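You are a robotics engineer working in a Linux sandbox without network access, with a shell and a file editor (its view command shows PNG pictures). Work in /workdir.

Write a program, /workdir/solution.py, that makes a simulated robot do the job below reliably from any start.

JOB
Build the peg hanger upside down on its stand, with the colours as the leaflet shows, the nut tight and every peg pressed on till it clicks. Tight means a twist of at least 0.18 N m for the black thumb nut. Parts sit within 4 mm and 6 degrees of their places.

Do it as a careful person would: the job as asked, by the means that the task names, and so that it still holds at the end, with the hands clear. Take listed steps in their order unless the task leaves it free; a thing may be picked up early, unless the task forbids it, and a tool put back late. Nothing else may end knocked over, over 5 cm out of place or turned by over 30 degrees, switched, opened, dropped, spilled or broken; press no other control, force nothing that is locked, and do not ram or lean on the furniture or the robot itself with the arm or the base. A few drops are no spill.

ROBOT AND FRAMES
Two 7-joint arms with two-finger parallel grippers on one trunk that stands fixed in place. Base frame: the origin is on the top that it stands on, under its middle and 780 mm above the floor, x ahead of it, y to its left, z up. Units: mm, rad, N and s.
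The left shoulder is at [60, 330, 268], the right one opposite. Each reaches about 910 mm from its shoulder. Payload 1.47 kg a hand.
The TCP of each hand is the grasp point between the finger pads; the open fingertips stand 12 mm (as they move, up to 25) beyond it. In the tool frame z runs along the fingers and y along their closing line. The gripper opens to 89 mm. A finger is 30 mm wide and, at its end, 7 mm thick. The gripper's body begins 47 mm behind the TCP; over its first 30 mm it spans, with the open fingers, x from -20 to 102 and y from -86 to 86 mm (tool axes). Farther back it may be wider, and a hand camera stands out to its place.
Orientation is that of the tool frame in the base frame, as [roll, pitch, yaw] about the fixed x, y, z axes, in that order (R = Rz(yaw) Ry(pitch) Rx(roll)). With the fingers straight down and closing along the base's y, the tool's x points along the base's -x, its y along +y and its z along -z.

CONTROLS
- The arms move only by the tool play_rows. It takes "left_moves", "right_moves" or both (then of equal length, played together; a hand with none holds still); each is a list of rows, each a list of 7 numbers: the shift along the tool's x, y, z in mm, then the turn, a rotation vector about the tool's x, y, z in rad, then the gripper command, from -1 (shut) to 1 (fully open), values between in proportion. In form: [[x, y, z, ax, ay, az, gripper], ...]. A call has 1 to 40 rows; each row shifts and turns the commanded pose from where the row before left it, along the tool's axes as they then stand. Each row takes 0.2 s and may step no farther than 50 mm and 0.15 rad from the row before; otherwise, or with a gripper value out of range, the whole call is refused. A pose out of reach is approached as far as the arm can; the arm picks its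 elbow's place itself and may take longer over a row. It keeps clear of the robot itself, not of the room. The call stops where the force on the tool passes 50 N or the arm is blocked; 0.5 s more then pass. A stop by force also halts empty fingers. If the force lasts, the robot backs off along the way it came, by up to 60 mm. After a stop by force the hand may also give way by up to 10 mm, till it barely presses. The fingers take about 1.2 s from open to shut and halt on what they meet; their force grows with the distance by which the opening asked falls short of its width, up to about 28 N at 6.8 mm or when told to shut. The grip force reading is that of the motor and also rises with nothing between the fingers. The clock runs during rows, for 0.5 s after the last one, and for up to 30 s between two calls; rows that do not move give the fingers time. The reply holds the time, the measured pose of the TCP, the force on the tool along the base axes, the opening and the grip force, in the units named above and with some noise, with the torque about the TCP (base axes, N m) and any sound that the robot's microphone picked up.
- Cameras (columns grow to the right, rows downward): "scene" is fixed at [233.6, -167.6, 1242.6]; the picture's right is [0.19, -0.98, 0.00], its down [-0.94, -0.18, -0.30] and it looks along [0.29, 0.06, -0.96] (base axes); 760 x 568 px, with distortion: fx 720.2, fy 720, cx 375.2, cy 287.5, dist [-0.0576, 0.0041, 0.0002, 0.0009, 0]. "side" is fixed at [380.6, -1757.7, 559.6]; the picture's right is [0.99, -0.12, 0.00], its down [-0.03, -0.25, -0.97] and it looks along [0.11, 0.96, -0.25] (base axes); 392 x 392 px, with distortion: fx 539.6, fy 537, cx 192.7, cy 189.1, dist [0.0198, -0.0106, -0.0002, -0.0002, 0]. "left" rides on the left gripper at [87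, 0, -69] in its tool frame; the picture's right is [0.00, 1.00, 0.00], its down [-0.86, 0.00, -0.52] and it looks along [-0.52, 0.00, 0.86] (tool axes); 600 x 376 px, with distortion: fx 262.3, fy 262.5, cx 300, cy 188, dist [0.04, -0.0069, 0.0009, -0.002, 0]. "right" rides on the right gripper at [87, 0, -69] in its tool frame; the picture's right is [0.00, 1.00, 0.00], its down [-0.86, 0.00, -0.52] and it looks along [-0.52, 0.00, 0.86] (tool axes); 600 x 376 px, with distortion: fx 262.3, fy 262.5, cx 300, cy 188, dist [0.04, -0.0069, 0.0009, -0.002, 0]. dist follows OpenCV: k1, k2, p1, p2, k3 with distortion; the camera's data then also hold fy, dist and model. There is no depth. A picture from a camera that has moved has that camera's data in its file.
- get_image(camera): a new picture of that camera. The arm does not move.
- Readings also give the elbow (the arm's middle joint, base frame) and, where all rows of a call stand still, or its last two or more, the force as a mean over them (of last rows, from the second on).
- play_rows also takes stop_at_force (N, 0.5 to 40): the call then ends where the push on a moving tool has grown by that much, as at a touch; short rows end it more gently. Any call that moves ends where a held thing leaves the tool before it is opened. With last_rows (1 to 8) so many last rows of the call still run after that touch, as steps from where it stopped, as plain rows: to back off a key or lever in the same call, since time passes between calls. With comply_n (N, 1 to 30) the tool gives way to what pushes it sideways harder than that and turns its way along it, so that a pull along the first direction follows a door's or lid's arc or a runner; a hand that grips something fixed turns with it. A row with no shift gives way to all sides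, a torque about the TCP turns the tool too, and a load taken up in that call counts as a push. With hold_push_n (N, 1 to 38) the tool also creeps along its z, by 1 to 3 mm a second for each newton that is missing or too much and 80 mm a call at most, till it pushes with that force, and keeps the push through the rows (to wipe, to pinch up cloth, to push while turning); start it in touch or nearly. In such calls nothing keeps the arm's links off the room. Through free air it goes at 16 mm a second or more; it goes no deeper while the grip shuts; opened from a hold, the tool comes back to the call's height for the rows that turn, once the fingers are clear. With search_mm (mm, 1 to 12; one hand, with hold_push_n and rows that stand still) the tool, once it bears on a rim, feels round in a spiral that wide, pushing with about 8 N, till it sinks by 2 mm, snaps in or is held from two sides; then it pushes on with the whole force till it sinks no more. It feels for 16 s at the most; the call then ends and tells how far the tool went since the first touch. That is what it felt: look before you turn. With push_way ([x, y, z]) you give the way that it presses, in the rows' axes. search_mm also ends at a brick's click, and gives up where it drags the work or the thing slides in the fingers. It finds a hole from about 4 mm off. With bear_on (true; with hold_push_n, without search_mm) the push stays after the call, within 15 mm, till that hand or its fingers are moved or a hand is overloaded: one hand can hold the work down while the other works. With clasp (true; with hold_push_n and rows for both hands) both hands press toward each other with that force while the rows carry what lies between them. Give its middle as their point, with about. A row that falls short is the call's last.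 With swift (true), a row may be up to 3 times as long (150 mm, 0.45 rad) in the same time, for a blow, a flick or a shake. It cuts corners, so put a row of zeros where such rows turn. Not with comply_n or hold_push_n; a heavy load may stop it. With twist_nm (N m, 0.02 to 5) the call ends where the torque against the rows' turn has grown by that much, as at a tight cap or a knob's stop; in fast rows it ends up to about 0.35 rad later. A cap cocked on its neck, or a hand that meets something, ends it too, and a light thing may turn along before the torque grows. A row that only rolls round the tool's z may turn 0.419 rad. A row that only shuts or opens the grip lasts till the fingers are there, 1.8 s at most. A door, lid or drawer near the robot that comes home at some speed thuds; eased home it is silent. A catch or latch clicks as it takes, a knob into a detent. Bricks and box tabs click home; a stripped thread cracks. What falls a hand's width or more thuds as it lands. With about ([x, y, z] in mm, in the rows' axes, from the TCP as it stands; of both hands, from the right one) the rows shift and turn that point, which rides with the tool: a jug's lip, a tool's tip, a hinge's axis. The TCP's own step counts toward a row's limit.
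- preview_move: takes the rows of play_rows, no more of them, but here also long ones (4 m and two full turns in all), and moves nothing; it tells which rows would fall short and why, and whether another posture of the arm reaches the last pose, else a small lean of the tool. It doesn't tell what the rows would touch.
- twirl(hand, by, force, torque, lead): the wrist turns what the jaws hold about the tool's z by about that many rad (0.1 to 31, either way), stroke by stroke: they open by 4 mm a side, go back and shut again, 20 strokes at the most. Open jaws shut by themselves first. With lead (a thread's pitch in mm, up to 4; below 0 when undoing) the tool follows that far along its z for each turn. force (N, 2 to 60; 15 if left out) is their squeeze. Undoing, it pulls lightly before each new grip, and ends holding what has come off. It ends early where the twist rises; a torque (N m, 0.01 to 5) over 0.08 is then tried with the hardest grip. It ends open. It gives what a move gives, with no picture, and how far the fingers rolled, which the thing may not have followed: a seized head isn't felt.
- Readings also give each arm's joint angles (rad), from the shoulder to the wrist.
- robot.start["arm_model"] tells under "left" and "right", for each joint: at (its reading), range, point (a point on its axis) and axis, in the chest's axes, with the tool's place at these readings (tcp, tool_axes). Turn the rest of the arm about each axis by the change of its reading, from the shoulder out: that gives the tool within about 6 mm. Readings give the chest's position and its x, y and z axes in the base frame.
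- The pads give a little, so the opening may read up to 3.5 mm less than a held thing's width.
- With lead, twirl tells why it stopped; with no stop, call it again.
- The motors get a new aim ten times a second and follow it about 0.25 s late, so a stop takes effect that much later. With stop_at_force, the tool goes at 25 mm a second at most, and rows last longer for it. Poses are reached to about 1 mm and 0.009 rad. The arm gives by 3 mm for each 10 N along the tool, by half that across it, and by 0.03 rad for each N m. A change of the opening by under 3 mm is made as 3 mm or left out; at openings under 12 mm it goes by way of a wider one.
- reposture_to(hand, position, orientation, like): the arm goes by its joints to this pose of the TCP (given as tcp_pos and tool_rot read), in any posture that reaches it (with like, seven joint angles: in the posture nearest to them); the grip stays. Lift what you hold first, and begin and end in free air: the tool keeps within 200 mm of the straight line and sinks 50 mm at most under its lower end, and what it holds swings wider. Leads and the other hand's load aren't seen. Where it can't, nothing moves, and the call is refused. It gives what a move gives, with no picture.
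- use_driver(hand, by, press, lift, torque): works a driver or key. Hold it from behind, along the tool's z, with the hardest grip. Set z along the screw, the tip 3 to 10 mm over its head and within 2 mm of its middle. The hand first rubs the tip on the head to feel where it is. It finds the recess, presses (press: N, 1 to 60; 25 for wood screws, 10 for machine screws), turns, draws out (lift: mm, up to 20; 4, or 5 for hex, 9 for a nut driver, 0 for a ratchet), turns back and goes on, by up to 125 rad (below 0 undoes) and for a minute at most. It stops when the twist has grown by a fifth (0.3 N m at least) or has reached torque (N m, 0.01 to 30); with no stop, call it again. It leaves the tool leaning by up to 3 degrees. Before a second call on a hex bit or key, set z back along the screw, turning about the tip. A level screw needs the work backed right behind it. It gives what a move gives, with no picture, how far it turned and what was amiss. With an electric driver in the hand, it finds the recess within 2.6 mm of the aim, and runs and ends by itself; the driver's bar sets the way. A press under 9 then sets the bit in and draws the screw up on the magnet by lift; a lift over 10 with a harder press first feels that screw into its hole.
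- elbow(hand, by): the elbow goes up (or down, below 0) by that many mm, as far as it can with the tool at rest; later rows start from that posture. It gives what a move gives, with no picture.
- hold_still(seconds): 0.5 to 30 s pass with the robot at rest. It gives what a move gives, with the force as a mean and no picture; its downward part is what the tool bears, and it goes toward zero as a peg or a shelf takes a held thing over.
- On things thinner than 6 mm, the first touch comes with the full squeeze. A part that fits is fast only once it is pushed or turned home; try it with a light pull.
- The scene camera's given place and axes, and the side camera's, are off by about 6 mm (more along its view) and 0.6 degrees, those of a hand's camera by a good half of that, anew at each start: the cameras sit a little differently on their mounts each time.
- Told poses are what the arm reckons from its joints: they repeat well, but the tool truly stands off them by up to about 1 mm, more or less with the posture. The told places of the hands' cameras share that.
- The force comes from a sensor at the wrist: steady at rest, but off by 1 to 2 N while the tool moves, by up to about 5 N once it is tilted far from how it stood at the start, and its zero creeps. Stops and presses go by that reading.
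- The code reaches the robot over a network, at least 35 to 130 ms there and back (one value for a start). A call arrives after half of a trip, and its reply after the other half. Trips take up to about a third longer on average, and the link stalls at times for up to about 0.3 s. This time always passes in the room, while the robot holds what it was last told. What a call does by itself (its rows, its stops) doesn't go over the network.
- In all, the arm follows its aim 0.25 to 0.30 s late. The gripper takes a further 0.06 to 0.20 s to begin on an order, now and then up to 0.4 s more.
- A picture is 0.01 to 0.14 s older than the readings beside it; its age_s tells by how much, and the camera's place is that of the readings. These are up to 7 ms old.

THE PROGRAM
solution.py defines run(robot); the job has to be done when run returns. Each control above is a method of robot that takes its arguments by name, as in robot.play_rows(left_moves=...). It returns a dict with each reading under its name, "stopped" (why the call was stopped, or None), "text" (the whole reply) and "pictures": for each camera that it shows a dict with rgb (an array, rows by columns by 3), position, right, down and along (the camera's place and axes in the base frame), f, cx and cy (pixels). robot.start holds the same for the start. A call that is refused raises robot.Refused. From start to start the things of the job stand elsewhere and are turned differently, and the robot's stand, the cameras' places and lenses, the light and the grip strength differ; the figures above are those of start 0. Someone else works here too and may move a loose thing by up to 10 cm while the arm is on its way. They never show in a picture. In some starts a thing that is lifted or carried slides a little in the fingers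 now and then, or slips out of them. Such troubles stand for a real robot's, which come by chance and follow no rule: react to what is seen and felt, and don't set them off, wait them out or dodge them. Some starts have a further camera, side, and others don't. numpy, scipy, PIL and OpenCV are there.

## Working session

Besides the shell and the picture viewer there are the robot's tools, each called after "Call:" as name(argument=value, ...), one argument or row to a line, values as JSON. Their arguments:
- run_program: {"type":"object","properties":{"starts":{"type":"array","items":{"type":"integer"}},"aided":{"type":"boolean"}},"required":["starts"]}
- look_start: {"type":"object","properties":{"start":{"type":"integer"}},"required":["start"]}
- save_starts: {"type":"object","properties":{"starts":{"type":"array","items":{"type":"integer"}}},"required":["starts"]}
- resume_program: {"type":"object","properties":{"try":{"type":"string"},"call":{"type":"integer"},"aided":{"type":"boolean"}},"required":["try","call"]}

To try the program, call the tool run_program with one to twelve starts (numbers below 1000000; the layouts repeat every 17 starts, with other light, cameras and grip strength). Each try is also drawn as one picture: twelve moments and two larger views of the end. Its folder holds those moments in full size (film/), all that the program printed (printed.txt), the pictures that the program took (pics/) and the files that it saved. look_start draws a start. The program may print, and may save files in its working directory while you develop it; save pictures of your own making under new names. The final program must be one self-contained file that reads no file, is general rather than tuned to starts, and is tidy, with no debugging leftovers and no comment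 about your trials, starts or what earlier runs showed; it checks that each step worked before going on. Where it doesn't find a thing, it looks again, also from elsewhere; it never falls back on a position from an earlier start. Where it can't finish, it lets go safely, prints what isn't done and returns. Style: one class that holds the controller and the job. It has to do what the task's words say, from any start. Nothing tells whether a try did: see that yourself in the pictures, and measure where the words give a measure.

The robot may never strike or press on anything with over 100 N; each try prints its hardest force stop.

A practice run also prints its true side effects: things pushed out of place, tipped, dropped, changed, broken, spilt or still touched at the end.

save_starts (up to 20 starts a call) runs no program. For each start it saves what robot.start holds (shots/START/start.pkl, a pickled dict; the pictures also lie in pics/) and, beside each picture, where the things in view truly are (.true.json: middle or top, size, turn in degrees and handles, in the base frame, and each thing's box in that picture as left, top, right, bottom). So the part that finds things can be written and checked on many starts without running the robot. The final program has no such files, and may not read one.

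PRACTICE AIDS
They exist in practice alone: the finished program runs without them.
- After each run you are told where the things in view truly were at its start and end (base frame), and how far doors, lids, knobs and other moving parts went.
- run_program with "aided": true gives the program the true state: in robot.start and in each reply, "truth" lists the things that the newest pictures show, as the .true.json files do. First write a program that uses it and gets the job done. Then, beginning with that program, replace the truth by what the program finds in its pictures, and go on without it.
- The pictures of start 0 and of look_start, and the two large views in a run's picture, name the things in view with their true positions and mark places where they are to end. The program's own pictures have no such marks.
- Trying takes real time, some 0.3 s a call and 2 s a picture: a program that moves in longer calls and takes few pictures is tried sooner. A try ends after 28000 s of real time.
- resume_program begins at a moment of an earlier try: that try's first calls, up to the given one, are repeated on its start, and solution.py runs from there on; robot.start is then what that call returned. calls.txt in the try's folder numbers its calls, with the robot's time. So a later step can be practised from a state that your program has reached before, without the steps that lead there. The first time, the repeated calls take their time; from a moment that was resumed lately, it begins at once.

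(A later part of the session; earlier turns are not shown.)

Call:
run_program(
  starts=[103,109,112,113,114,115,116,242,254,226,258,100],
  aided=true,
)

```text
start 103: the program ran to its end; ended at 1331 s after 598 calls; force stops 0; side effects: none; picture: runs/031_start103/film.png
truly, at the start (base frame, mm): grey hanger arm middle [529.0, -149.0, 19.0], turned -80.0 degrees; grey hanger arm middle [267.0, -314.0, 19.0], turned -45.0 degrees; grey hanger arm middle [339.0, -127.0, 19.0], turned 52.0 degrees; grey hanger arm middle [361.0, -255.0, 19.0], turned 45.0 degrees; green clamp disc middle [372.0, -328.0, 13.0], turned 96.0 degrees; black thumb nut middle [472.0, -292.0, 16.0], turned 24.0 degrees; yellow swivel peg middle [689.0, 32.0, 39.0], turned 45.0 degrees; yellow swivel peg middle [732.0, 74.0, 39.0], turned 44.0 degrees; yellow swivel peg middle [774.0, 116.0, 39.0], turned 44.0 degrees; yellow swivel peg middle [640.0, 82.0, 39.0], turned 45.0 degrees; blue swivel peg middle [683.0, 124.0, 39.0], turned 45.0 degrees; blue swivel peg middle [725.0, 166.0, 39.0], turned 44.0 degrees; blue swivel peg middle [590.0, 132.0, 39.0], turned 45.0 degrees; blue swivel peg middle [633.0, 174.0, 39.0], turned 45.0 degrees; red swivel peg middle [676.0, 216.0, 39.0], turned 44.0 degrees; leaflet middle [334.0, 100.0, 138.0], turned 48.0 degrees
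truly, at the end (base frame, mm): grey hanger arm middle [491.0, -117.0, 99.0], turned -89.0 degrees; grey hanger arm middle [491.0, 44.0, 99.0], turned 89.0 degrees; grey hanger arm middle [571.0, -37.0, 99.0], turned 0.0 degrees; grey hanger arm middle [410.0, -37.0, 99.0], turned 180.0 degrees; green clamp disc middle [491.0, -38.0, 105.0], turned 113.0 degrees; black thumb nut middle [491.0, -37.0, 115.0], turned 57.0 degrees; yellow swivel peg middle [416.0, -37.0, 131.0], turned -1.0 degrees; yellow swivel peg middle [491.0, -112.0, 131.0], turned -89.0 degrees; yellow swivel peg middle [566.0, -37.0, 131.0], turned 0.0 degrees; yellow swivel peg middle [491.0, 38.0, 131.0], turned 89.0 degrees; blue swivel peg middle [358.0, -37.0, 131.0], turned 179.0 degrees; blue swivel peg middle [624.0, -37.0, 131.0], turned 1.0 degrees; blue swivel peg middle [492.0, -170.0, 131.0], turned 90.0 degrees; blue swivel peg middle [492.0, 96.0, 131.0], turned 90.0 degrees; red swivel peg middle [491.0, -37.0, 154.0], turned 44.0 degrees; spray head middle [418.0, 593.0, 111.0], turned -73.0 degrees
The peg hanger is built.
calls 563 pics 110 time 1330.8 cpu 52

start 109: the program ran to its end; ended at 1327 s after 584 calls; force stops 0; side effects: none; picture: runs/031_start109/film.png
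truly, at the start (base frame, mm): grey hanger arm middle [256.0, -149.0, 19.0], turned 45.0 degrees; grey hanger arm middle [266.0, -348.0, 17.0], turned 147.0 degrees; grey hanger arm middle [435.0, -147.0, 19.0], turned -68.0 degrees; grey hanger arm middle [441.0, -286.0, 19.0], turned -59.0 degrees; green clamp disc middle [286.0, -243.0, 13.0], turned 93.0 degrees; black thumb nut middle [362.0, -198.0, 16.0], turned 145.0 degrees; yellow swivel peg middle [689.0, 32.0, 39.0], turned 45.0 degrees; yellow swivel peg middle [732.0, 74.0, 39.0], turned 45.0 degrees; yellow swivel peg middle [774.0, 117.0, 39.0], turned 45.0 degrees; yellow swivel peg middle [640.0, 82.0, 39.0], turned 45.0 degrees; blue swivel peg middle [682.0, 124.0, 39.0], turned 45.0 degrees; blue swivel peg middle [725.0, 166.0, 39.0], turned 44.0 degrees; blue swivel peg middle [590.0, 132.0, 39.0], turned 45.0 degrees; blue swivel peg middle [633.0, 174.0, 39.0], turned 45.0 degrees; red swivel peg middle [676.0, 216.0, 39.0], turned 45.0 degrees; leaflet middle [334.0, 101.0, 138.0], turned 48.0 degrees
truly, at the end (base frame, mm): grey hanger arm middle [569.0, -38.0, 99.0], turned -1.0 degrees; grey hanger arm middle [490.0, -117.0, 99.0], turned -90.0 degrees; grey hanger arm middle [410.0, -37.0, 99.0], turned 180.0 degrees; grey hanger arm middle [491.0, 42.0, 99.0], turned 89.0 degrees; green clamp disc middle [490.0, -36.0, 105.0], turned 157.0 degrees; black thumb nut middle [490.0, -37.0, 115.0], turned -87.0 degrees; yellow swivel peg middle [415.0, -37.0, 131.0], turned -1.0 degrees; yellow swivel peg middle [490.0, -112.0, 131.0], turned -90.0 degrees; yellow swivel peg middle [564.0, -38.0, 131.0], turned -1.0 degrees; yellow swivel peg middle [491.0, 37.0, 131.0], turned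 90.0 degrees; blue swivel peg middle [492.0, 95.0, 131.0], turned 90.0 degrees; blue swivel peg middle [622.0, -39.0, 131.0], turned -1.0 degrees; blue swivel peg middle [490.0, -170.0, 131.0], turned 89.0 degrees; blue swivel peg middle [357.0, -36.0, 131.0], turned 179.0 degrees; red swivel peg middle [490.0, -37.0, 154.0], turned 44.0 degrees; purple spray bottle middle [419.0, 590.0, 81.0], turned -73.0 degrees
The peg hanger is built.
calls 551 pics 105 time 1326.6 cpu 45

start 112: the program ran to its end; ended at 1433 s after 646 calls; force stops 0; side effects: none; picture: runs/031_start112/film.png
truly, at the start (base frame, mm): grey hanger arm middle [256.0, -149.0, 19.0], turned 45.0 degrees; grey hanger arm middle [351.0, -120.0, 19.0], turned 30.0 degrees; grey hanger arm middle [325.0, -390.0, 19.0], turned -96.0 degrees; grey hanger arm middle [404.0, -240.0, 19.0], turned -18.0 degrees; green clamp disc middle [550.0, -118.0, 13.0], turned 122.0 degrees; black thumb nut middle [274.0, -223.0, 16.0], turned 170.0 degrees; yellow swivel peg middle [689.0, 32.0, 39.0], turned 45.0 degrees; yellow swivel peg middle [732.0, 74.0, 39.0], turned 44.0 degrees; yellow swivel peg middle [774.0, 117.0, 39.0], turned 45.0 degrees; yellow swivel peg middle [640.0, 82.0, 39.0], turned 45.0 degrees; blue swivel peg middle [682.0, 124.0, 39.0], turned 45.0 degrees; blue swivel peg middle [725.0, 166.0, 39.0], turned 44.0 degrees; blue swivel peg middle [590.0, 132.0, 39.0], turned 45.0 degrees; blue swivel peg middle [633.0, 174.0, 39.0], turned 45.0 degrees; red swivel peg middle [676.0, 216.0, 39.0], turned 45.0 degrees; spray nozzle middle [404.0, 641.0, 199.0], turned to 90.0 degrees (shut 0.0, open 90.0)
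truly, at the end (base frame, mm): grey hanger arm middle [569.0, -38.0, 99.0], turned 1.0 degrees; grey hanger arm middle [489.0, -119.0, 99.0], turned -90.0 degrees; grey hanger arm middle [489.0, 42.0, 99.0], turned 91.0 degrees; grey hanger arm middle [410.0, -39.0, 99.0], turned -179.0 degrees; green clamp disc middle [489.0, -38.0, 105.0], turned -72.0 degrees; black thumb nut middle [490.0, -38.0, 115.0], turned -52.0 degrees; yellow swivel peg middle [415.0, -39.0, 131.0], turned 0.0 degrees; yellow swivel peg middle [489.0, -114.0, 131.0], turned -91.0 degrees; yellow swivel peg middle [564.0, -38.0, 131.0], turned 2.0 degrees; yellow swivel peg middle [489.0, 37.0, 131.0], turned 91.0 degrees; blue swivel peg middle [488.0, 95.0, 131.0], turned 92.0 degrees; blue swivel peg middle [622.0, -37.0, 131.0], turned 1.0 degrees; blue swivel peg middle [489.0, -172.0, 131.0], turned 89.0 degrees; blue swivel peg middle [357.0, -40.0, 131.0], turned 179.0 degrees; red swivel peg middle [490.0, -38.0, 154.0], turned 44.0 degrees; spray head middle [418.0, 593.0, 111.0], turned -73.0 degrees
truly, parts that move: spray nozzle turns from 0 (shut) to 90 (open) degrees: 90 at the start, 90 to 90 on the way, 90 at the end
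The arm part slipped out of the fingers.
The peg hanger is built.
calls 608 pics 115 time 1432.5 cpu 47

start 113: the program ran to its end; ended at 1354 s after 606 calls; force stops 0; side effects: none; picture: runs/031_start113/film.png
truly, at the start (base frame, mm): grey hanger arm middle [256.0, -149.0, 19.0], turned 44.0 degrees; grey hanger arm middle [394.0, -117.0, 19.0], turned -66.0 degrees; grey hanger arm middle [277.0, -240.0, 19.0], turned 31.0 degrees; grey hanger arm middle [361.0, -255.0, 19.0], turned 45.0 degrees; green clamp disc middle [428.0, -349.0, 13.0], turned 97.0 degrees; black thumb nut middle [463.0, -214.0, 16.0], turned -116.0 degrees; yellow swivel peg middle [689.0, 32.0, 39.0], turned 45.0 degrees; yellow swivel peg middle [732.0, 74.0, 39.0], turned 44.0 degrees; yellow swivel peg middle [774.0, 117.0, 39.0], turned 45.0 degrees; yellow swivel peg middle [640.0, 82.0, 39.0], turned 45.0 degrees; blue swivel peg middle [682.0, 124.0, 39.0], turned 45.0 degrees; blue swivel peg middle [725.0, 166.0, 39.0], turned 44.0 degrees; blue swivel peg middle [590.0, 132.0, 39.0], turned 45.0 degrees; blue swivel peg middle [633.0, 174.0, 39.0], turned 45.0 degrees; red swivel peg middle [676.0, 216.0, 39.0], turned 45.0 degrees; spray nozzle middle [404.0, 641.0, 199.0], turned to 90.0 degrees (shut 0.0, open 90.0)
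truly, at the end (base frame, mm): grey hanger arm middle [569.0, -40.0, 99.0], turned -1.0 degrees; grey hanger arm middle [490.0, 41.0, 99.0], turned 90.0 degrees; grey hanger arm middle [489.0, -119.0, 99.0], turned -90.0 degrees; grey hanger arm middle [409.0, -38.0, 99.0], turned 180.0 degrees; green clamp disc middle [490.0, -39.0, 105.0], turned 174.0 degrees; black thumb nut middle [490.0, -39.0, 115.0], turned 48.0 degrees; yellow swivel peg middle [414.0, -38.0, 131.0], turned -1.0 degrees; yellow swivel peg middle [489.0, -114.0, 131.0], turned -91.0 degrees; yellow swivel peg middle [564.0, -40.0, 131.0], turned -1.0 degrees; yellow swivel peg middle [490.0, 36.0, 131.0], turned 90.0 degrees; blue swivel peg middle [356.0, -38.0, 131.0], turned 179.0 degrees; blue swivel peg middle [622.0, -41.0, 131.0], turned 0.0 degrees; blue swivel peg middle [488.0, -172.0, 131.0], turned 88.0 degrees; blue swivel peg middle [490.0, 94.0, 131.0], turned 91.0 degrees; red swivel peg middle [490.0, -39.0, 154.0], turned 43.0 degrees; spray head middle [418.0, 593.0, 111.0], turned -73.0 degrees
truly, parts that move: spray nozzle turns from 0 (shut) to 90 (open) degrees: 90 at the start, 90 to 90 on the way, 90 at the end
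The peg hanger is built.
calls 572 pics 108 time 1354.3 cpu 38

start 114: the program ran to its end; ended at 1344 s after 609 calls; force stops 0; side effects: none; picture: runs/031_start114/film.png
truly, at the start (base frame, mm): grey hanger arm middle [445.0, -113.0, 19.0], turned 164.0 degrees; grey hanger arm middle [291.0, -184.0, 19.0], turned 45.0 degrees; grey hanger arm middle [326.0, -220.0, 19.0], turned 45.0 degrees; grey hanger arm middle [299.0, -325.0, 19.0], turned -152.0 degrees; green clamp disc middle [367.0, -374.0, 13.0], turned -12.0 degrees; black thumb nut middle [524.0, -198.0, 16.0], turned -67.0 degrees; yellow swivel peg middle [689.0, 32.0, 39.0], turned 45.0 degrees; yellow swivel peg middle [732.0, 74.0, 39.0], turned 44.0 degrees; yellow swivel peg middle [774.0, 117.0, 39.0], turned 45.0 degrees; yellow swivel peg middle [640.0, 82.0, 39.0], turned 45.0 degrees; blue swivel peg middle [682.0, 124.0, 39.0], turned 45.0 degrees; blue swivel peg middle [725.0, 166.0, 39.0], turned 44.0 degrees; blue swivel peg middle [590.0, 132.0, 39.0], turned 45.0 degrees; blue swivel peg middle [633.0, 174.0, 39.0], turned 45.0 degrees; red swivel peg middle [676.0, 216.0, 39.0], turned 45.0 degrees; spray nozzle middle [404.0, 641.0, 199.0], turned to 90.0 degrees (shut 0.0, open 90.0)
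truly, at the end (base frame, mm): grey hanger arm middle [570.0, -37.0, 99.0], turned 0.0 degrees; grey hanger arm middle [490.0, -117.0, 99.0], turned -90.0 degrees; grey hanger arm middle [410.0, -36.0, 99.0], turned 180.0 degrees; grey hanger arm middle [490.0, 43.0, 99.0], turned 90.0 degrees; green clamp disc middle [490.0, -37.0, 105.0], turned 66.0 degrees; black thumb nut middle [490.0, -37.0, 115.0], turned 140.0 degrees; yellow swivel peg middle [415.0, -36.0, 131.0], turned -1.0 degrees; yellow swivel peg middle [490.0, -112.0, 131.0], turned -90.0 degrees; yellow swivel peg middle [565.0, -37.0, 131.0], turned 0.0 degrees; yellow swivel peg middle [490.0, 38.0, 131.0], turned 90.0 degrees; blue swivel peg middle [490.0, 96.0, 131.0], turned 89.0 degrees; blue swivel peg middle [623.0, -37.0, 131.0], turned 0.0 degrees; blue swivel peg middle [490.0, -170.0, 131.0], turned 90.0 degrees; blue swivel peg middle [357.0, -36.0, 131.0], turned 179.0 degrees; red swivel peg middle [490.0, -37.0, 154.0], turned 45.0 degrees; spray head middle [418.0, 593.0, 111.0], turned -73.0 degrees
truly, parts that move: spray nozzle turns from 0 (shut) to 90 (open) degrees: 90 at the start, 90 to 90 on the way, 90 at the end
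The blue part slipped out of the fingers.
The peg hanger is built.
calls 572 pics 110 time 1344.4 cpu 48

start 115: the program ran to its end; ended at 528 s after 236 calls; force stops 0; side effects: none; picture: runs/031_start115/film.png
truly, at the start (base frame, mm): grey hanger arm middle [463.0, -214.0, 19.0], turned -57.0 degrees; grey hanger arm middle [378.0, -105.0, 19.0], turned -131.0 degrees; grey hanger arm middle [326.0, -220.0, 19.0], turned 45.0 degrees; grey hanger arm middle [324.0, -366.0, 19.0], turned -58.0 degrees; green clamp disc middle [556.0, -127.0, 13.0], turned 144.0 degrees; black thumb nut middle [562.0, -232.0, 12.0], turned -178.0 degrees; yellow swivel peg middle [689.0, 32.0, 39.0], turned 45.0 degrees; yellow swivel peg middle [732.0, 74.0, 39.0], turned 44.0 degrees; yellow swivel peg middle [774.0, 117.0, 39.0], turned 45.0 degrees; yellow swivel peg middle [640.0, 82.0, 39.0], turned 45.0 degrees; blue swivel peg middle [682.0, 124.0, 39.0], turned 45.0 degrees; blue swivel peg middle [725.0, 166.0, 39.0], turned 44.0 degrees; blue swivel peg middle [590.0, 132.0, 39.0], turned 45.0 degrees; blue swivel peg middle [633.0, 174.0, 39.0], turned 45.0 degrees; red swivel peg middle [676.0, 216.0, 39.0], turned 45.0 degrees; spray nozzle middle [404.0, 641.0, 199.0], turned to 90.0 degrees (shut 0.0, open 90.0)
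truly, at the end (base frame, mm): grey hanger arm middle [409.0, -36.0, 99.0], turned 178.0 degrees; grey hanger arm middle [568.0, -41.0, 99.0], turned -2.0 degrees; grey hanger arm middle [486.0, -118.0, 99.0], turned -92.0 degrees; grey hanger arm middle [490.0, 42.0, 99.0], turned 89.0 degrees; green clamp disc middle [489.0, -39.0, 105.0], turned -52.0 degrees; black thumb nut middle [562.0, -232.0, 12.0], turned -176.0 degrees; yellow swivel peg middle [688.0, 32.0, 39.0], turned 45.0 degrees; yellow swivel peg middle [730.0, 74.0, 39.0], turned 44.0 degrees; yellow swivel peg middle [773.0, 116.0, 39.0], turned 45.0 degrees; yellow swivel peg middle [638.0, 82.0, 39.0], turned 45.0 degrees; blue swivel peg middle [681.0, 124.0, 39.0], turned 45.0 degrees; blue swivel peg middle [724.0, 166.0, 39.0], turned 44.0 degrees; blue swivel peg middle [589.0, 131.0, 39.0], turned 45.0 degrees; blue swivel peg middle [632.0, 174.0, 39.0], turned 45.0 degrees; red swivel peg middle [674.0, 216.0, 39.0], turned 45.0 degrees; spray head middle [418.0, 593.0, 111.0], turned -73.0 degrees
truly, parts that move: spray nozzle turns from 0 (shut) to 90 (open) degrees: 90 at the start, 90 to 90 on the way, 90 at the end
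Stopped: the nut part could not be picked up.
Not done: 1 x nut not mounted, 1 x red not mounted, 4 x yellow not mounted, 4 x blue not mounted, nut not tight, arms not lined up.
calls 218 pics 53 time 527.8 cpu 58

start 116: the program ran to its end; ended at 244 s after 146 calls; force stops 0; side effects: hanger arm is still touched; picture: runs/031_start116/film.png
truly, at the start (base frame, mm): grey hanger arm middle [256.0, -149.0, 19.0], turned 45.0 degrees; grey hanger arm middle [381.0, -102.0, 19.0], turned -131.0 degrees; grey hanger arm middle [259.0, -322.0, 19.0], turned -66.0 degrees; grey hanger arm middle [419.0, -191.0, 19.0], turned -122.0 degrees; green clamp disc middle [287.0, -235.0, 13.0], turned -167.0 degrees; black thumb nut middle [490.0, -206.0, 16.0], turned 146.0 degrees; yellow swivel peg middle [689.0, 32.0, 39.0], turned 45.0 degrees; yellow swivel peg middle [732.0, 74.0, 39.0], turned 44.0 degrees; yellow swivel peg middle [774.0, 117.0, 39.0], turned 45.0 degrees; yellow swivel peg middle [640.0, 82.0, 39.0], turned 45.0 degrees; blue swivel peg middle [682.0, 124.0, 39.0], turned 45.0 degrees; blue swivel peg middle [725.0, 166.0, 39.0], turned 44.0 degrees; blue swivel peg middle [590.0, 132.0, 39.0], turned 45.0 degrees; blue swivel peg middle [633.0, 174.0, 39.0], turned 45.0 degrees; red swivel peg middle [676.0, 216.0, 39.0], turned 45.0 degrees; spray nozzle middle [404.0, 641.0, 199.0], turned to 90.0 degrees (shut 0.0, open 90.0)
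truly, at the end (base frame, mm): grey hanger arm middle [256.0, -149.0, 19.0], turned 45.0 degrees; grey hanger arm middle [381.0, -102.0, 19.0], turned -131.0 degrees; grey hanger arm middle [391.0, -35.0, 359.0], turned -180.0 degrees; grey hanger arm middle [494.0, 41.0, 99.0], turned 87.0 degrees; green clamp disc middle [287.0, -235.0, 13.0], turned -167.0 degrees; black thumb nut middle [490.0, -206.0, 16.0], turned 146.0 degrees; yellow swivel peg middle [689.0, 32.0, 39.0], turned 45.0 degrees; yellow swivel peg middle [732.0, 74.0, 39.0], turned 44.0 degrees; yellow swivel peg middle [774.0, 117.0, 39.0], turned 45.0 degrees; yellow swivel peg middle [640.0, 82.0, 39.0], turned 45.0 degrees; blue swivel peg middle [683.0, 124.0, 39.0], turned 45.0 degrees; blue swivel peg middle [725.0, 166.0, 39.0], turned 44.0 degrees; blue swivel peg middle [590.0, 132.0, 39.0], turned 45.0 degrees; blue swivel peg middle [633.0, 174.0, 39.0], turned 45.0 degrees; red swivel peg middle [676.0, 216.0, 39.0], turned 45.0 degrees; green hanger hub middle [491.0, -38.0, 73.0], turned 45.0 degrees
truly, parts that move: spray nozzle turns from 0 (shut) to 90 (open) degrees: 90 at the start, 90 to 90 on the way, 90 at the end
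^^^^^^^^^^^^^^^^^^^^^^^^^^^^^^^^^^^^^^^^^^^^^^^^^^^
              orientation=[np.pi, 0, heading(way)], like=like)
              ^^^^^^^^^^^^^^^^^^^^^^^^^^^^^^^^^^^^^^^^^^^^^^^^
  File "solution.py", line 816, in call
    self.reading = getattr(self.robot, control)(**arguments)
                   ~~~~~~~~~~~~~~~~~~~~~~~~~~~~^^^^^^^^^^^^^
  File "solution.py", line 1631, in f
    r=getattr(s.r,name)(**k); s.n+=name!='preview_move'; s.pics+=name=='get_image'
           ~~~~~~~~~~~~^^
Refused: it found no way there; nothing moved

Stopped: it found no way there; nothing moved.
^^^^^^^^^^^^^^^^^^^^^^^^^^^^^^^^^^^^^^^^^^^^^^^^^^^
              orientation=[np.pi, 0, heading(way)], like=like)
              ^^^^^^^^^^^^^^^^^^^^^^^^^^^^^^^^^^^^^^^^^^^^^^^^
  File "solution.py", line 816, in call
    self.reading = getattr(self.robot, control)(**arguments)
                   ~~~~~~~~~~~~~~~~~~~~~~~~~~~~^^^^^^^^^^^^^
  File "solution.py", line 1631, in f
    r=getattr(s.r,name)(**k); s.n+=name!='preview_move'; s.pics+=name=='get_image'
           ~~~~~~~~~~~~^^
Refused: it found no way there; nothing moved

Stopped: it found no way there; nothing moved.
Not done: 3 x arm not mounted, 1 x disc not mounted, 1 x nut not mounted, 1 x red not mounted, 4 x yellow not mounted, 4 x blue not mounted, nut not tight, arms not lined up.
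calls 130 pics 36 time 243.7 cpu 19

start 242: the program ran to its end; ended at 1266 s after 588 calls; force stops 0; side effects: none; picture: runs/031_start242/film.png
truly, at the start (base frame, mm): grey hanger arm middle [256.0, -149.0, 19.0], turned 45.0 degrees; grey hanger arm middle [315.0, -254.0, 19.0], turned -7.0 degrees; grey hanger arm middle [553.0, -187.0, 19.0], turned -160.0 degrees; grey hanger arm middle [447.0, -113.0, 19.0], turned -70.0 degrees; green clamp disc middle [367.0, -359.0, 13.0], turned -60.0 degrees; black thumb nut middle [481.0, -251.0, 16.0], turned 151.0 degrees; yellow swivel peg middle [689.0, 32.0, 39.0], turned 45.0 degrees; yellow swivel peg middle [732.0, 74.0, 39.0], turned 44.0 degrees; yellow swivel peg middle [774.0, 117.0, 39.0], turned 45.0 degrees; yellow swivel peg middle [640.0, 82.0, 39.0], turned 45.0 degrees; blue swivel peg middle [682.0, 124.0, 39.0], turned 45.0 degrees; blue swivel peg middle [725.0, 166.0, 39.0], turned 44.0 degrees; blue swivel peg middle [590.0, 132.0, 39.0], turned 45.0 degrees; blue swivel peg middle [633.0, 174.0, 39.0], turned 45.0 degrees; red swivel peg middle [676.0, 216.0, 39.0], turned 45.0 degrees; leaflet middle [334.0, 101.0, 138.0], turned 48.0 degrees
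truly, at the end (base frame, mm): grey hanger arm middle [570.0, -37.0, 99.0], turned 0.0 degrees; grey hanger arm middle [490.0, -118.0, 99.0], turned -90.0 degrees; grey hanger arm middle [490.0, 42.0, 99.0], turned 90.0 degrees; grey hanger arm middle [409.0, -37.0, 99.0], turned 180.0 degrees; green clamp disc middle [489.0, -38.0, 105.0], turned 96.0 degrees; black thumb nut middle [490.0, -38.0, 115.0], turned -175.0 degrees; yellow swivel peg middle [415.0, -37.0, 131.0], turned -2.0 degrees; yellow swivel peg middle [490.0, -113.0, 131.0], turned -90.0 degrees; yellow swivel peg middle [565.0, -37.0, 131.0], turned 1.0 degrees; yellow swivel peg middle [490.0, 37.0, 131.0], turned 90.0 degrees; blue swivel peg middle [357.0, -37.0, 131.0], turned 179.0 degrees; blue swivel peg middle [623.0, -37.0, 131.0], turned 1.0 degrees; blue swivel peg middle [489.0, 95.0, 131.0], turned 91.0 degrees; blue swivel peg middle [490.0, -171.0, 131.0], turned 90.0 degrees; red swivel peg middle [490.0, -38.0, 154.0], turned 45.0 degrees; spray head middle [418.0, 593.0, 111.0], turned -73.0 degrees
The peg hanger is built.
calls 555 pics 105 time 1266.2 cpu 42

start 254: the program ran to its end; ended at 1103 s after 479 calls; force stops 0; side effects: none; picture: runs/031_start254/film.png
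truly, at the start (base frame, mm): grey hanger arm middle [431.0, -208.0, 19.0], turned -125.0 degrees; grey hanger arm middle [340.0, -147.0, 19.0], turned -127.0 degrees; grey hanger arm middle [326.0, -220.0, 19.0], turned 45.0 degrees; grey hanger arm middle [334.0, -360.0, 19.0], turned -47.0 degrees; green clamp disc middle [543.0, -133.0, 13.0], turned -172.0 degrees; black thumb nut middle [519.0, -217.0, 16.0], turned -31.0 degrees; yellow swivel peg middle [689.0, 32.0, 39.0], turned 45.0 degrees; yellow swivel peg middle [732.0, 74.0, 39.0], turned 44.0 degrees; yellow swivel peg middle [774.0, 117.0, 39.0], turned 45.0 degrees; yellow swivel peg middle [640.0, 82.0, 39.0], turned 45.0 degrees; blue swivel peg middle [682.0, 124.0, 39.0], turned 45.0 degrees; blue swivel peg middle [725.0, 166.0, 39.0], turned 44.0 degrees; blue swivel peg middle [591.0, 132.0, 39.0], turned 45.0 degrees; blue swivel peg middle [633.0, 174.0, 39.0], turned 45.0 degrees; red swivel peg middle [676.0, 216.0, 39.0], turned 45.0 degrees; spray nozzle middle [404.0, 641.0, 199.0], turned to 90.0 degrees (shut 0.0, open 90.0)
truly, at the end (base frame, mm): grey hanger arm middle [492.0, 43.0, 99.0], turned 88.0 degrees; grey hanger arm middle [409.0, -35.0, 99.0], turned 178.0 degrees; grey hanger arm middle [488.0, -118.0, 99.0], turned -92.0 degrees; grey hanger arm middle [569.0, -38.0, 99.0], turned -1.0 degrees; green clamp disc middle [489.0, -38.0, 105.0], turned -118.0 degrees; black thumb nut middle [490.0, -37.0, 115.0], turned 9.0 degrees; yellow swivel peg middle [414.0, -35.0, 131.0], turned -3.0 degrees; yellow swivel peg middle [629.0, -52.0, 15.0], turned -15.0 degrees; yellow swivel peg middle [774.0, 117.0, 39.0], turned 44.0 degrees; yellow swivel peg middle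 [492.0, 38.0, 131.0], turned 88.0 degrees; blue swivel peg middle [682.0, 124.0, 39.0], turned 45.0 degrees; blue swivel peg middle [725.0, 166.0, 39.0], turned 44.0 degrees; blue swivel peg middle [590.0, 132.0, 39.0], turned 45.0 degrees; blue swivel peg middle [633.0, 174.0, 39.0], turned 45.0 degrees; red swivel peg middle [490.0, -37.0, 154.0], turned 44.0 degrees; spray head middle [418.0, 593.0, 111.0], turned -73.0 degrees
truly, parts that move: spray nozzle turns from 0 (shut) to 90 (open) degrees: 90 at the start, 90 to 90 on the way, 90 at the end
The yellow part slipped out of the fingers.
The yellow part slipped out of the fingers.
Stopped: the yellow part could not be picked up.
Not done: 2 x yellow not mounted, 4 x blue not mounted, arms not lined up.
calls 435 pics 98 time 1103.0 cpu 119

start 226: the program ran to its end; ended at 1437 s after 635 calls; force stops 0; side effects: none; picture: runs/031_start226/film.png
truly, at the start (base frame, mm): grey hanger arm middle [256.0, -149.0, 19.0], turned 45.0 degrees; grey hanger arm middle [555.0, -156.0, 19.0], turned 19.0 degrees; grey hanger arm middle [262.0, -240.0, 19.0], turned -127.0 degrees; grey hanger arm middle [379.0, -215.0, 19.0], turned -158.0 degrees; green clamp disc middle [380.0, -392.0, 13.0], turned -82.0 degrees; black thumb nut middle [344.0, -115.0, 16.0], turned 28.0 degrees; yellow swivel peg middle [689.0, 32.0, 39.0], turned 45.0 degrees; yellow swivel peg middle [732.0, 74.0, 39.0], turned 44.0 degrees; yellow swivel peg middle [774.0, 117.0, 39.0], turned 45.0 degrees; yellow swivel peg middle [640.0, 82.0, 39.0], turned 45.0 degrees; blue swivel peg middle [682.0, 124.0, 39.0], turned 45.0 degrees; blue swivel peg middle [725.0, 166.0, 39.0], turned 44.0 degrees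; blue swivel peg middle [590.0, 132.0, 39.0], turned 45.0 degrees; blue swivel peg middle [633.0, 174.0, 39.0], turned 45.0 degrees; red swivel peg middle [676.0, 216.0, 39.0], turned 45.0 degrees; spray nozzle middle [404.0, 641.0, 199.0], turned to 90.0 degrees (shut 0.0, open 90.0)
truly, at the end (base frame, mm): grey hanger arm middle [489.0, -116.0, 99.0], turned -91.0 degrees; grey hanger arm middle [410.0, -37.0, 99.0], turned -180.0 degrees; grey hanger arm middle [570.0, -37.0, 99.0], turned 0.0 degrees; grey hanger arm middle [491.0, 43.0, 99.0], turned 89.0 degrees; green clamp disc middle [490.0, -37.0, 105.0], turned 145.0 degrees; black thumb nut middle [490.0, -37.0, 115.0], turned 71.0 degrees; yellow swivel peg middle [415.0, -37.0, 131.0], turned -1.0 degrees; yellow swivel peg middle [489.0, -111.0, 131.0], turned -96.0 degrees; yellow swivel peg middle [565.0, -37.0, 131.0], turned 0.0 degrees; yellow swivel peg middle [491.0, 37.0, 131.0], turned 90.0 degrees; blue swivel peg middle [488.0, -169.0, 131.0], turned -92.0 degrees; blue swivel peg middle [623.0, -37.0, 131.0], turned 1.0 degrees; blue swivel peg middle [357.0, -37.0, 131.0], turned 179.0 degrees; blue swivel peg middle [492.0, 95.0, 131.0], turned 91.0 degrees; red swivel peg middle [490.0, -37.0, 154.0], turned 41.0 degrees; spray head middle [418.0, 593.0, 111.0], turned -73.0 degrees
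truly, parts that move: spray nozzle turns from 0 (shut) to 90 (open) degrees: 90 at the start, 90 to 90 on the way, 90 at the end
The blue part slipped out of the fingers.
The peg hanger is built.
calls 596 pics 114 time 1437.3 cpu 51

start 258: the program ran to its end; ended at 1490 s after 671 calls; force stops 0; side effects: none; picture: runs/031_start258/film.png
truly, at the start (base frame, mm): grey hanger arm middle [256.0, -149.0, 19.0], turned 45.0 degrees; grey hanger arm middle [290.0, -196.0, 19.0], turned -149.0 degrees; grey hanger arm middle [414.0, -355.0, 19.0], turned -141.0 degrees; grey hanger arm middle [468.0, -114.0, 19.0], turned 149.0 degrees; green clamp disc middle [237.0, -328.0, 10.0], turned -96.0 degrees; black thumb nut middle [292.0, -272.0, 16.0], turned 140.0 degrees; yellow swivel peg middle [689.0, 32.0, 39.0], turned 45.0 degrees; yellow swivel peg middle [732.0, 74.0, 39.0], turned 45.0 degrees; yellow swivel peg middle [774.0, 117.0, 39.0], turned 45.0 degrees; yellow swivel peg middle [640.0, 82.0, 39.0], turned 45.0 degrees; blue swivel peg middle [682.0, 124.0, 39.0], turned 45.0 degrees; blue swivel peg middle [725.0, 166.0, 39.0], turned 43.0 degrees; blue swivel peg middle [590.0, 132.0, 39.0], turned 45.0 degrees; blue swivel peg middle [633.0, 174.0, 39.0], turned 45.0 degrees; red swivel peg middle [676.0, 216.0, 39.0], turned 45.0 degrees; spray nozzle middle [404.0, 641.0, 199.0], turned to 90.0 degrees (shut 0.0, open 90.0)
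truly, at the end (base frame, mm): grey hanger arm middle [569.0, -38.0, 99.0], turned 0.0 degrees; grey hanger arm middle [490.0, -118.0, 99.0], turned -90.0 degrees; grey hanger arm middle [490.0, 42.0, 99.0], turned 90.0 degrees; grey hanger arm middle [409.0, -38.0, 99.0], turned -180.0 degrees; green clamp disc middle [490.0, -38.0, 105.0], turned 177.0 degrees; black thumb nut middle [489.0, -38.0, 115.0], turned -97.0 degrees; yellow swivel peg middle [414.0, -38.0, 131.0], turned 1.0 degrees; yellow swivel peg middle [490.0, -113.0, 131.0], turned 89.0 degrees; yellow swivel peg middle [564.0, -38.0, 131.0], turned 0.0 degrees; yellow swivel peg middle [490.0, 37.0, 131.0], turned 89.0 degrees; blue swivel peg middle [356.0, -39.0, 131.0], turned 180.0 degrees; blue swivel peg middle [622.0, -38.0, 131.0], turned -1.0 degrees; blue swivel peg middle [490.0, 95.0, 131.0], turned 91.0 degrees; blue swivel peg middle [490.0, -171.0, 131.0], turned -90.0 degrees; red swivel peg middle [489.0, -38.0, 154.0], turned 44.0 degrees; purple spray bottle middle [419.0, 590.0, 81.0], turned -73.0 degrees
truly, parts that move: spray nozzle turns from 0 (shut) to 90 (open) degrees: 90 at the start, 90 to 90 on the way, 90 at the end
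The peg hanger is built.
calls 617 pics 129 time 1490.0 cpu 99

start 100: the program ran to its end; ended at 1308 s after 591 calls; force stops 0; side effects: none; picture: runs/031_start100/film.png
truly, at the start (base frame, mm): grey hanger arm middle [256.0, -149.0, 19.0], turned 45.0 degrees; grey hanger arm middle [280.0, -227.0, 19.0], turned -132.0 degrees; grey hanger arm middle [417.0, -101.0, 19.0], turned 160.0 degrees; grey hanger arm middle [320.0, -281.0, 19.0], turned -133.0 degrees; green clamp disc middle [592.0, -176.0, 13.0], turned 88.0 degrees; black thumb nut middle [497.0, -244.0, 16.0], turned 62.0 degrees; yellow swivel peg middle [689.0, 32.0, 39.0], turned 45.0 degrees; yellow swivel peg middle [732.0, 74.0, 39.0], turned 45.0 degrees; yellow swivel peg middle [774.0, 117.0, 39.0], turned 45.0 degrees; yellow swivel peg middle [640.0, 82.0, 39.0], turned 45.0 degrees; blue swivel peg middle [682.0, 124.0, 39.0], turned 45.0 degrees; blue swivel peg middle [725.0, 166.0, 39.0], turned 44.0 degrees; blue swivel peg middle [590.0, 132.0, 39.0], turned 45.0 degrees; blue swivel peg middle [633.0, 174.0, 39.0], turned 45.0 degrees; red swivel peg middle [676.0, 216.0, 39.0], turned 45.0 degrees; leaflet middle [333.0, 98.0, 138.0], turned 47.0 degrees
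truly, at the end (base frame, mm): grey hanger arm middle [570.0, -38.0, 99.0], turned -1.0 degrees; grey hanger arm middle [490.0, -117.0, 99.0], turned -90.0 degrees; grey hanger arm middle [491.0, 43.0, 99.0], turned 89.0 degrees; grey hanger arm middle [411.0, -36.0, 99.0], turned 179.0 degrees; green clamp disc middle [491.0, -37.0, 105.0], turned -94.0 degrees; black thumb nut middle [490.0, -37.0, 115.0], turned -151.0 degrees; yellow swivel peg middle [416.0, -36.0, 131.0], turned 0.0 degrees; yellow swivel peg middle [490.0, -112.0, 131.0], turned -92.0 degrees; yellow swivel peg middle [565.0, -38.0, 131.0], turned -2.0 degrees; yellow swivel peg middle [491.0, 38.0, 131.0], turned 90.0 degrees; blue swivel peg middle [492.0, 96.0, 131.0], turned 90.0 degrees; blue swivel peg middle [623.0, -39.0, 131.0], turned -1.0 degrees; blue swivel peg middle [490.0, -170.0, 131.0], turned 90.0 degrees; blue swivel peg middle [358.0, -35.0, 131.0], turned 178.0 degrees; red swivel peg middle [490.0, -37.0, 154.0], turned 45.0 degrees; spray head middle [418.0, 593.0, 111.0], turned -73.0 degrees
The peg hanger is built.
calls 557 pics 107 time 1307.9 cpu 47
```

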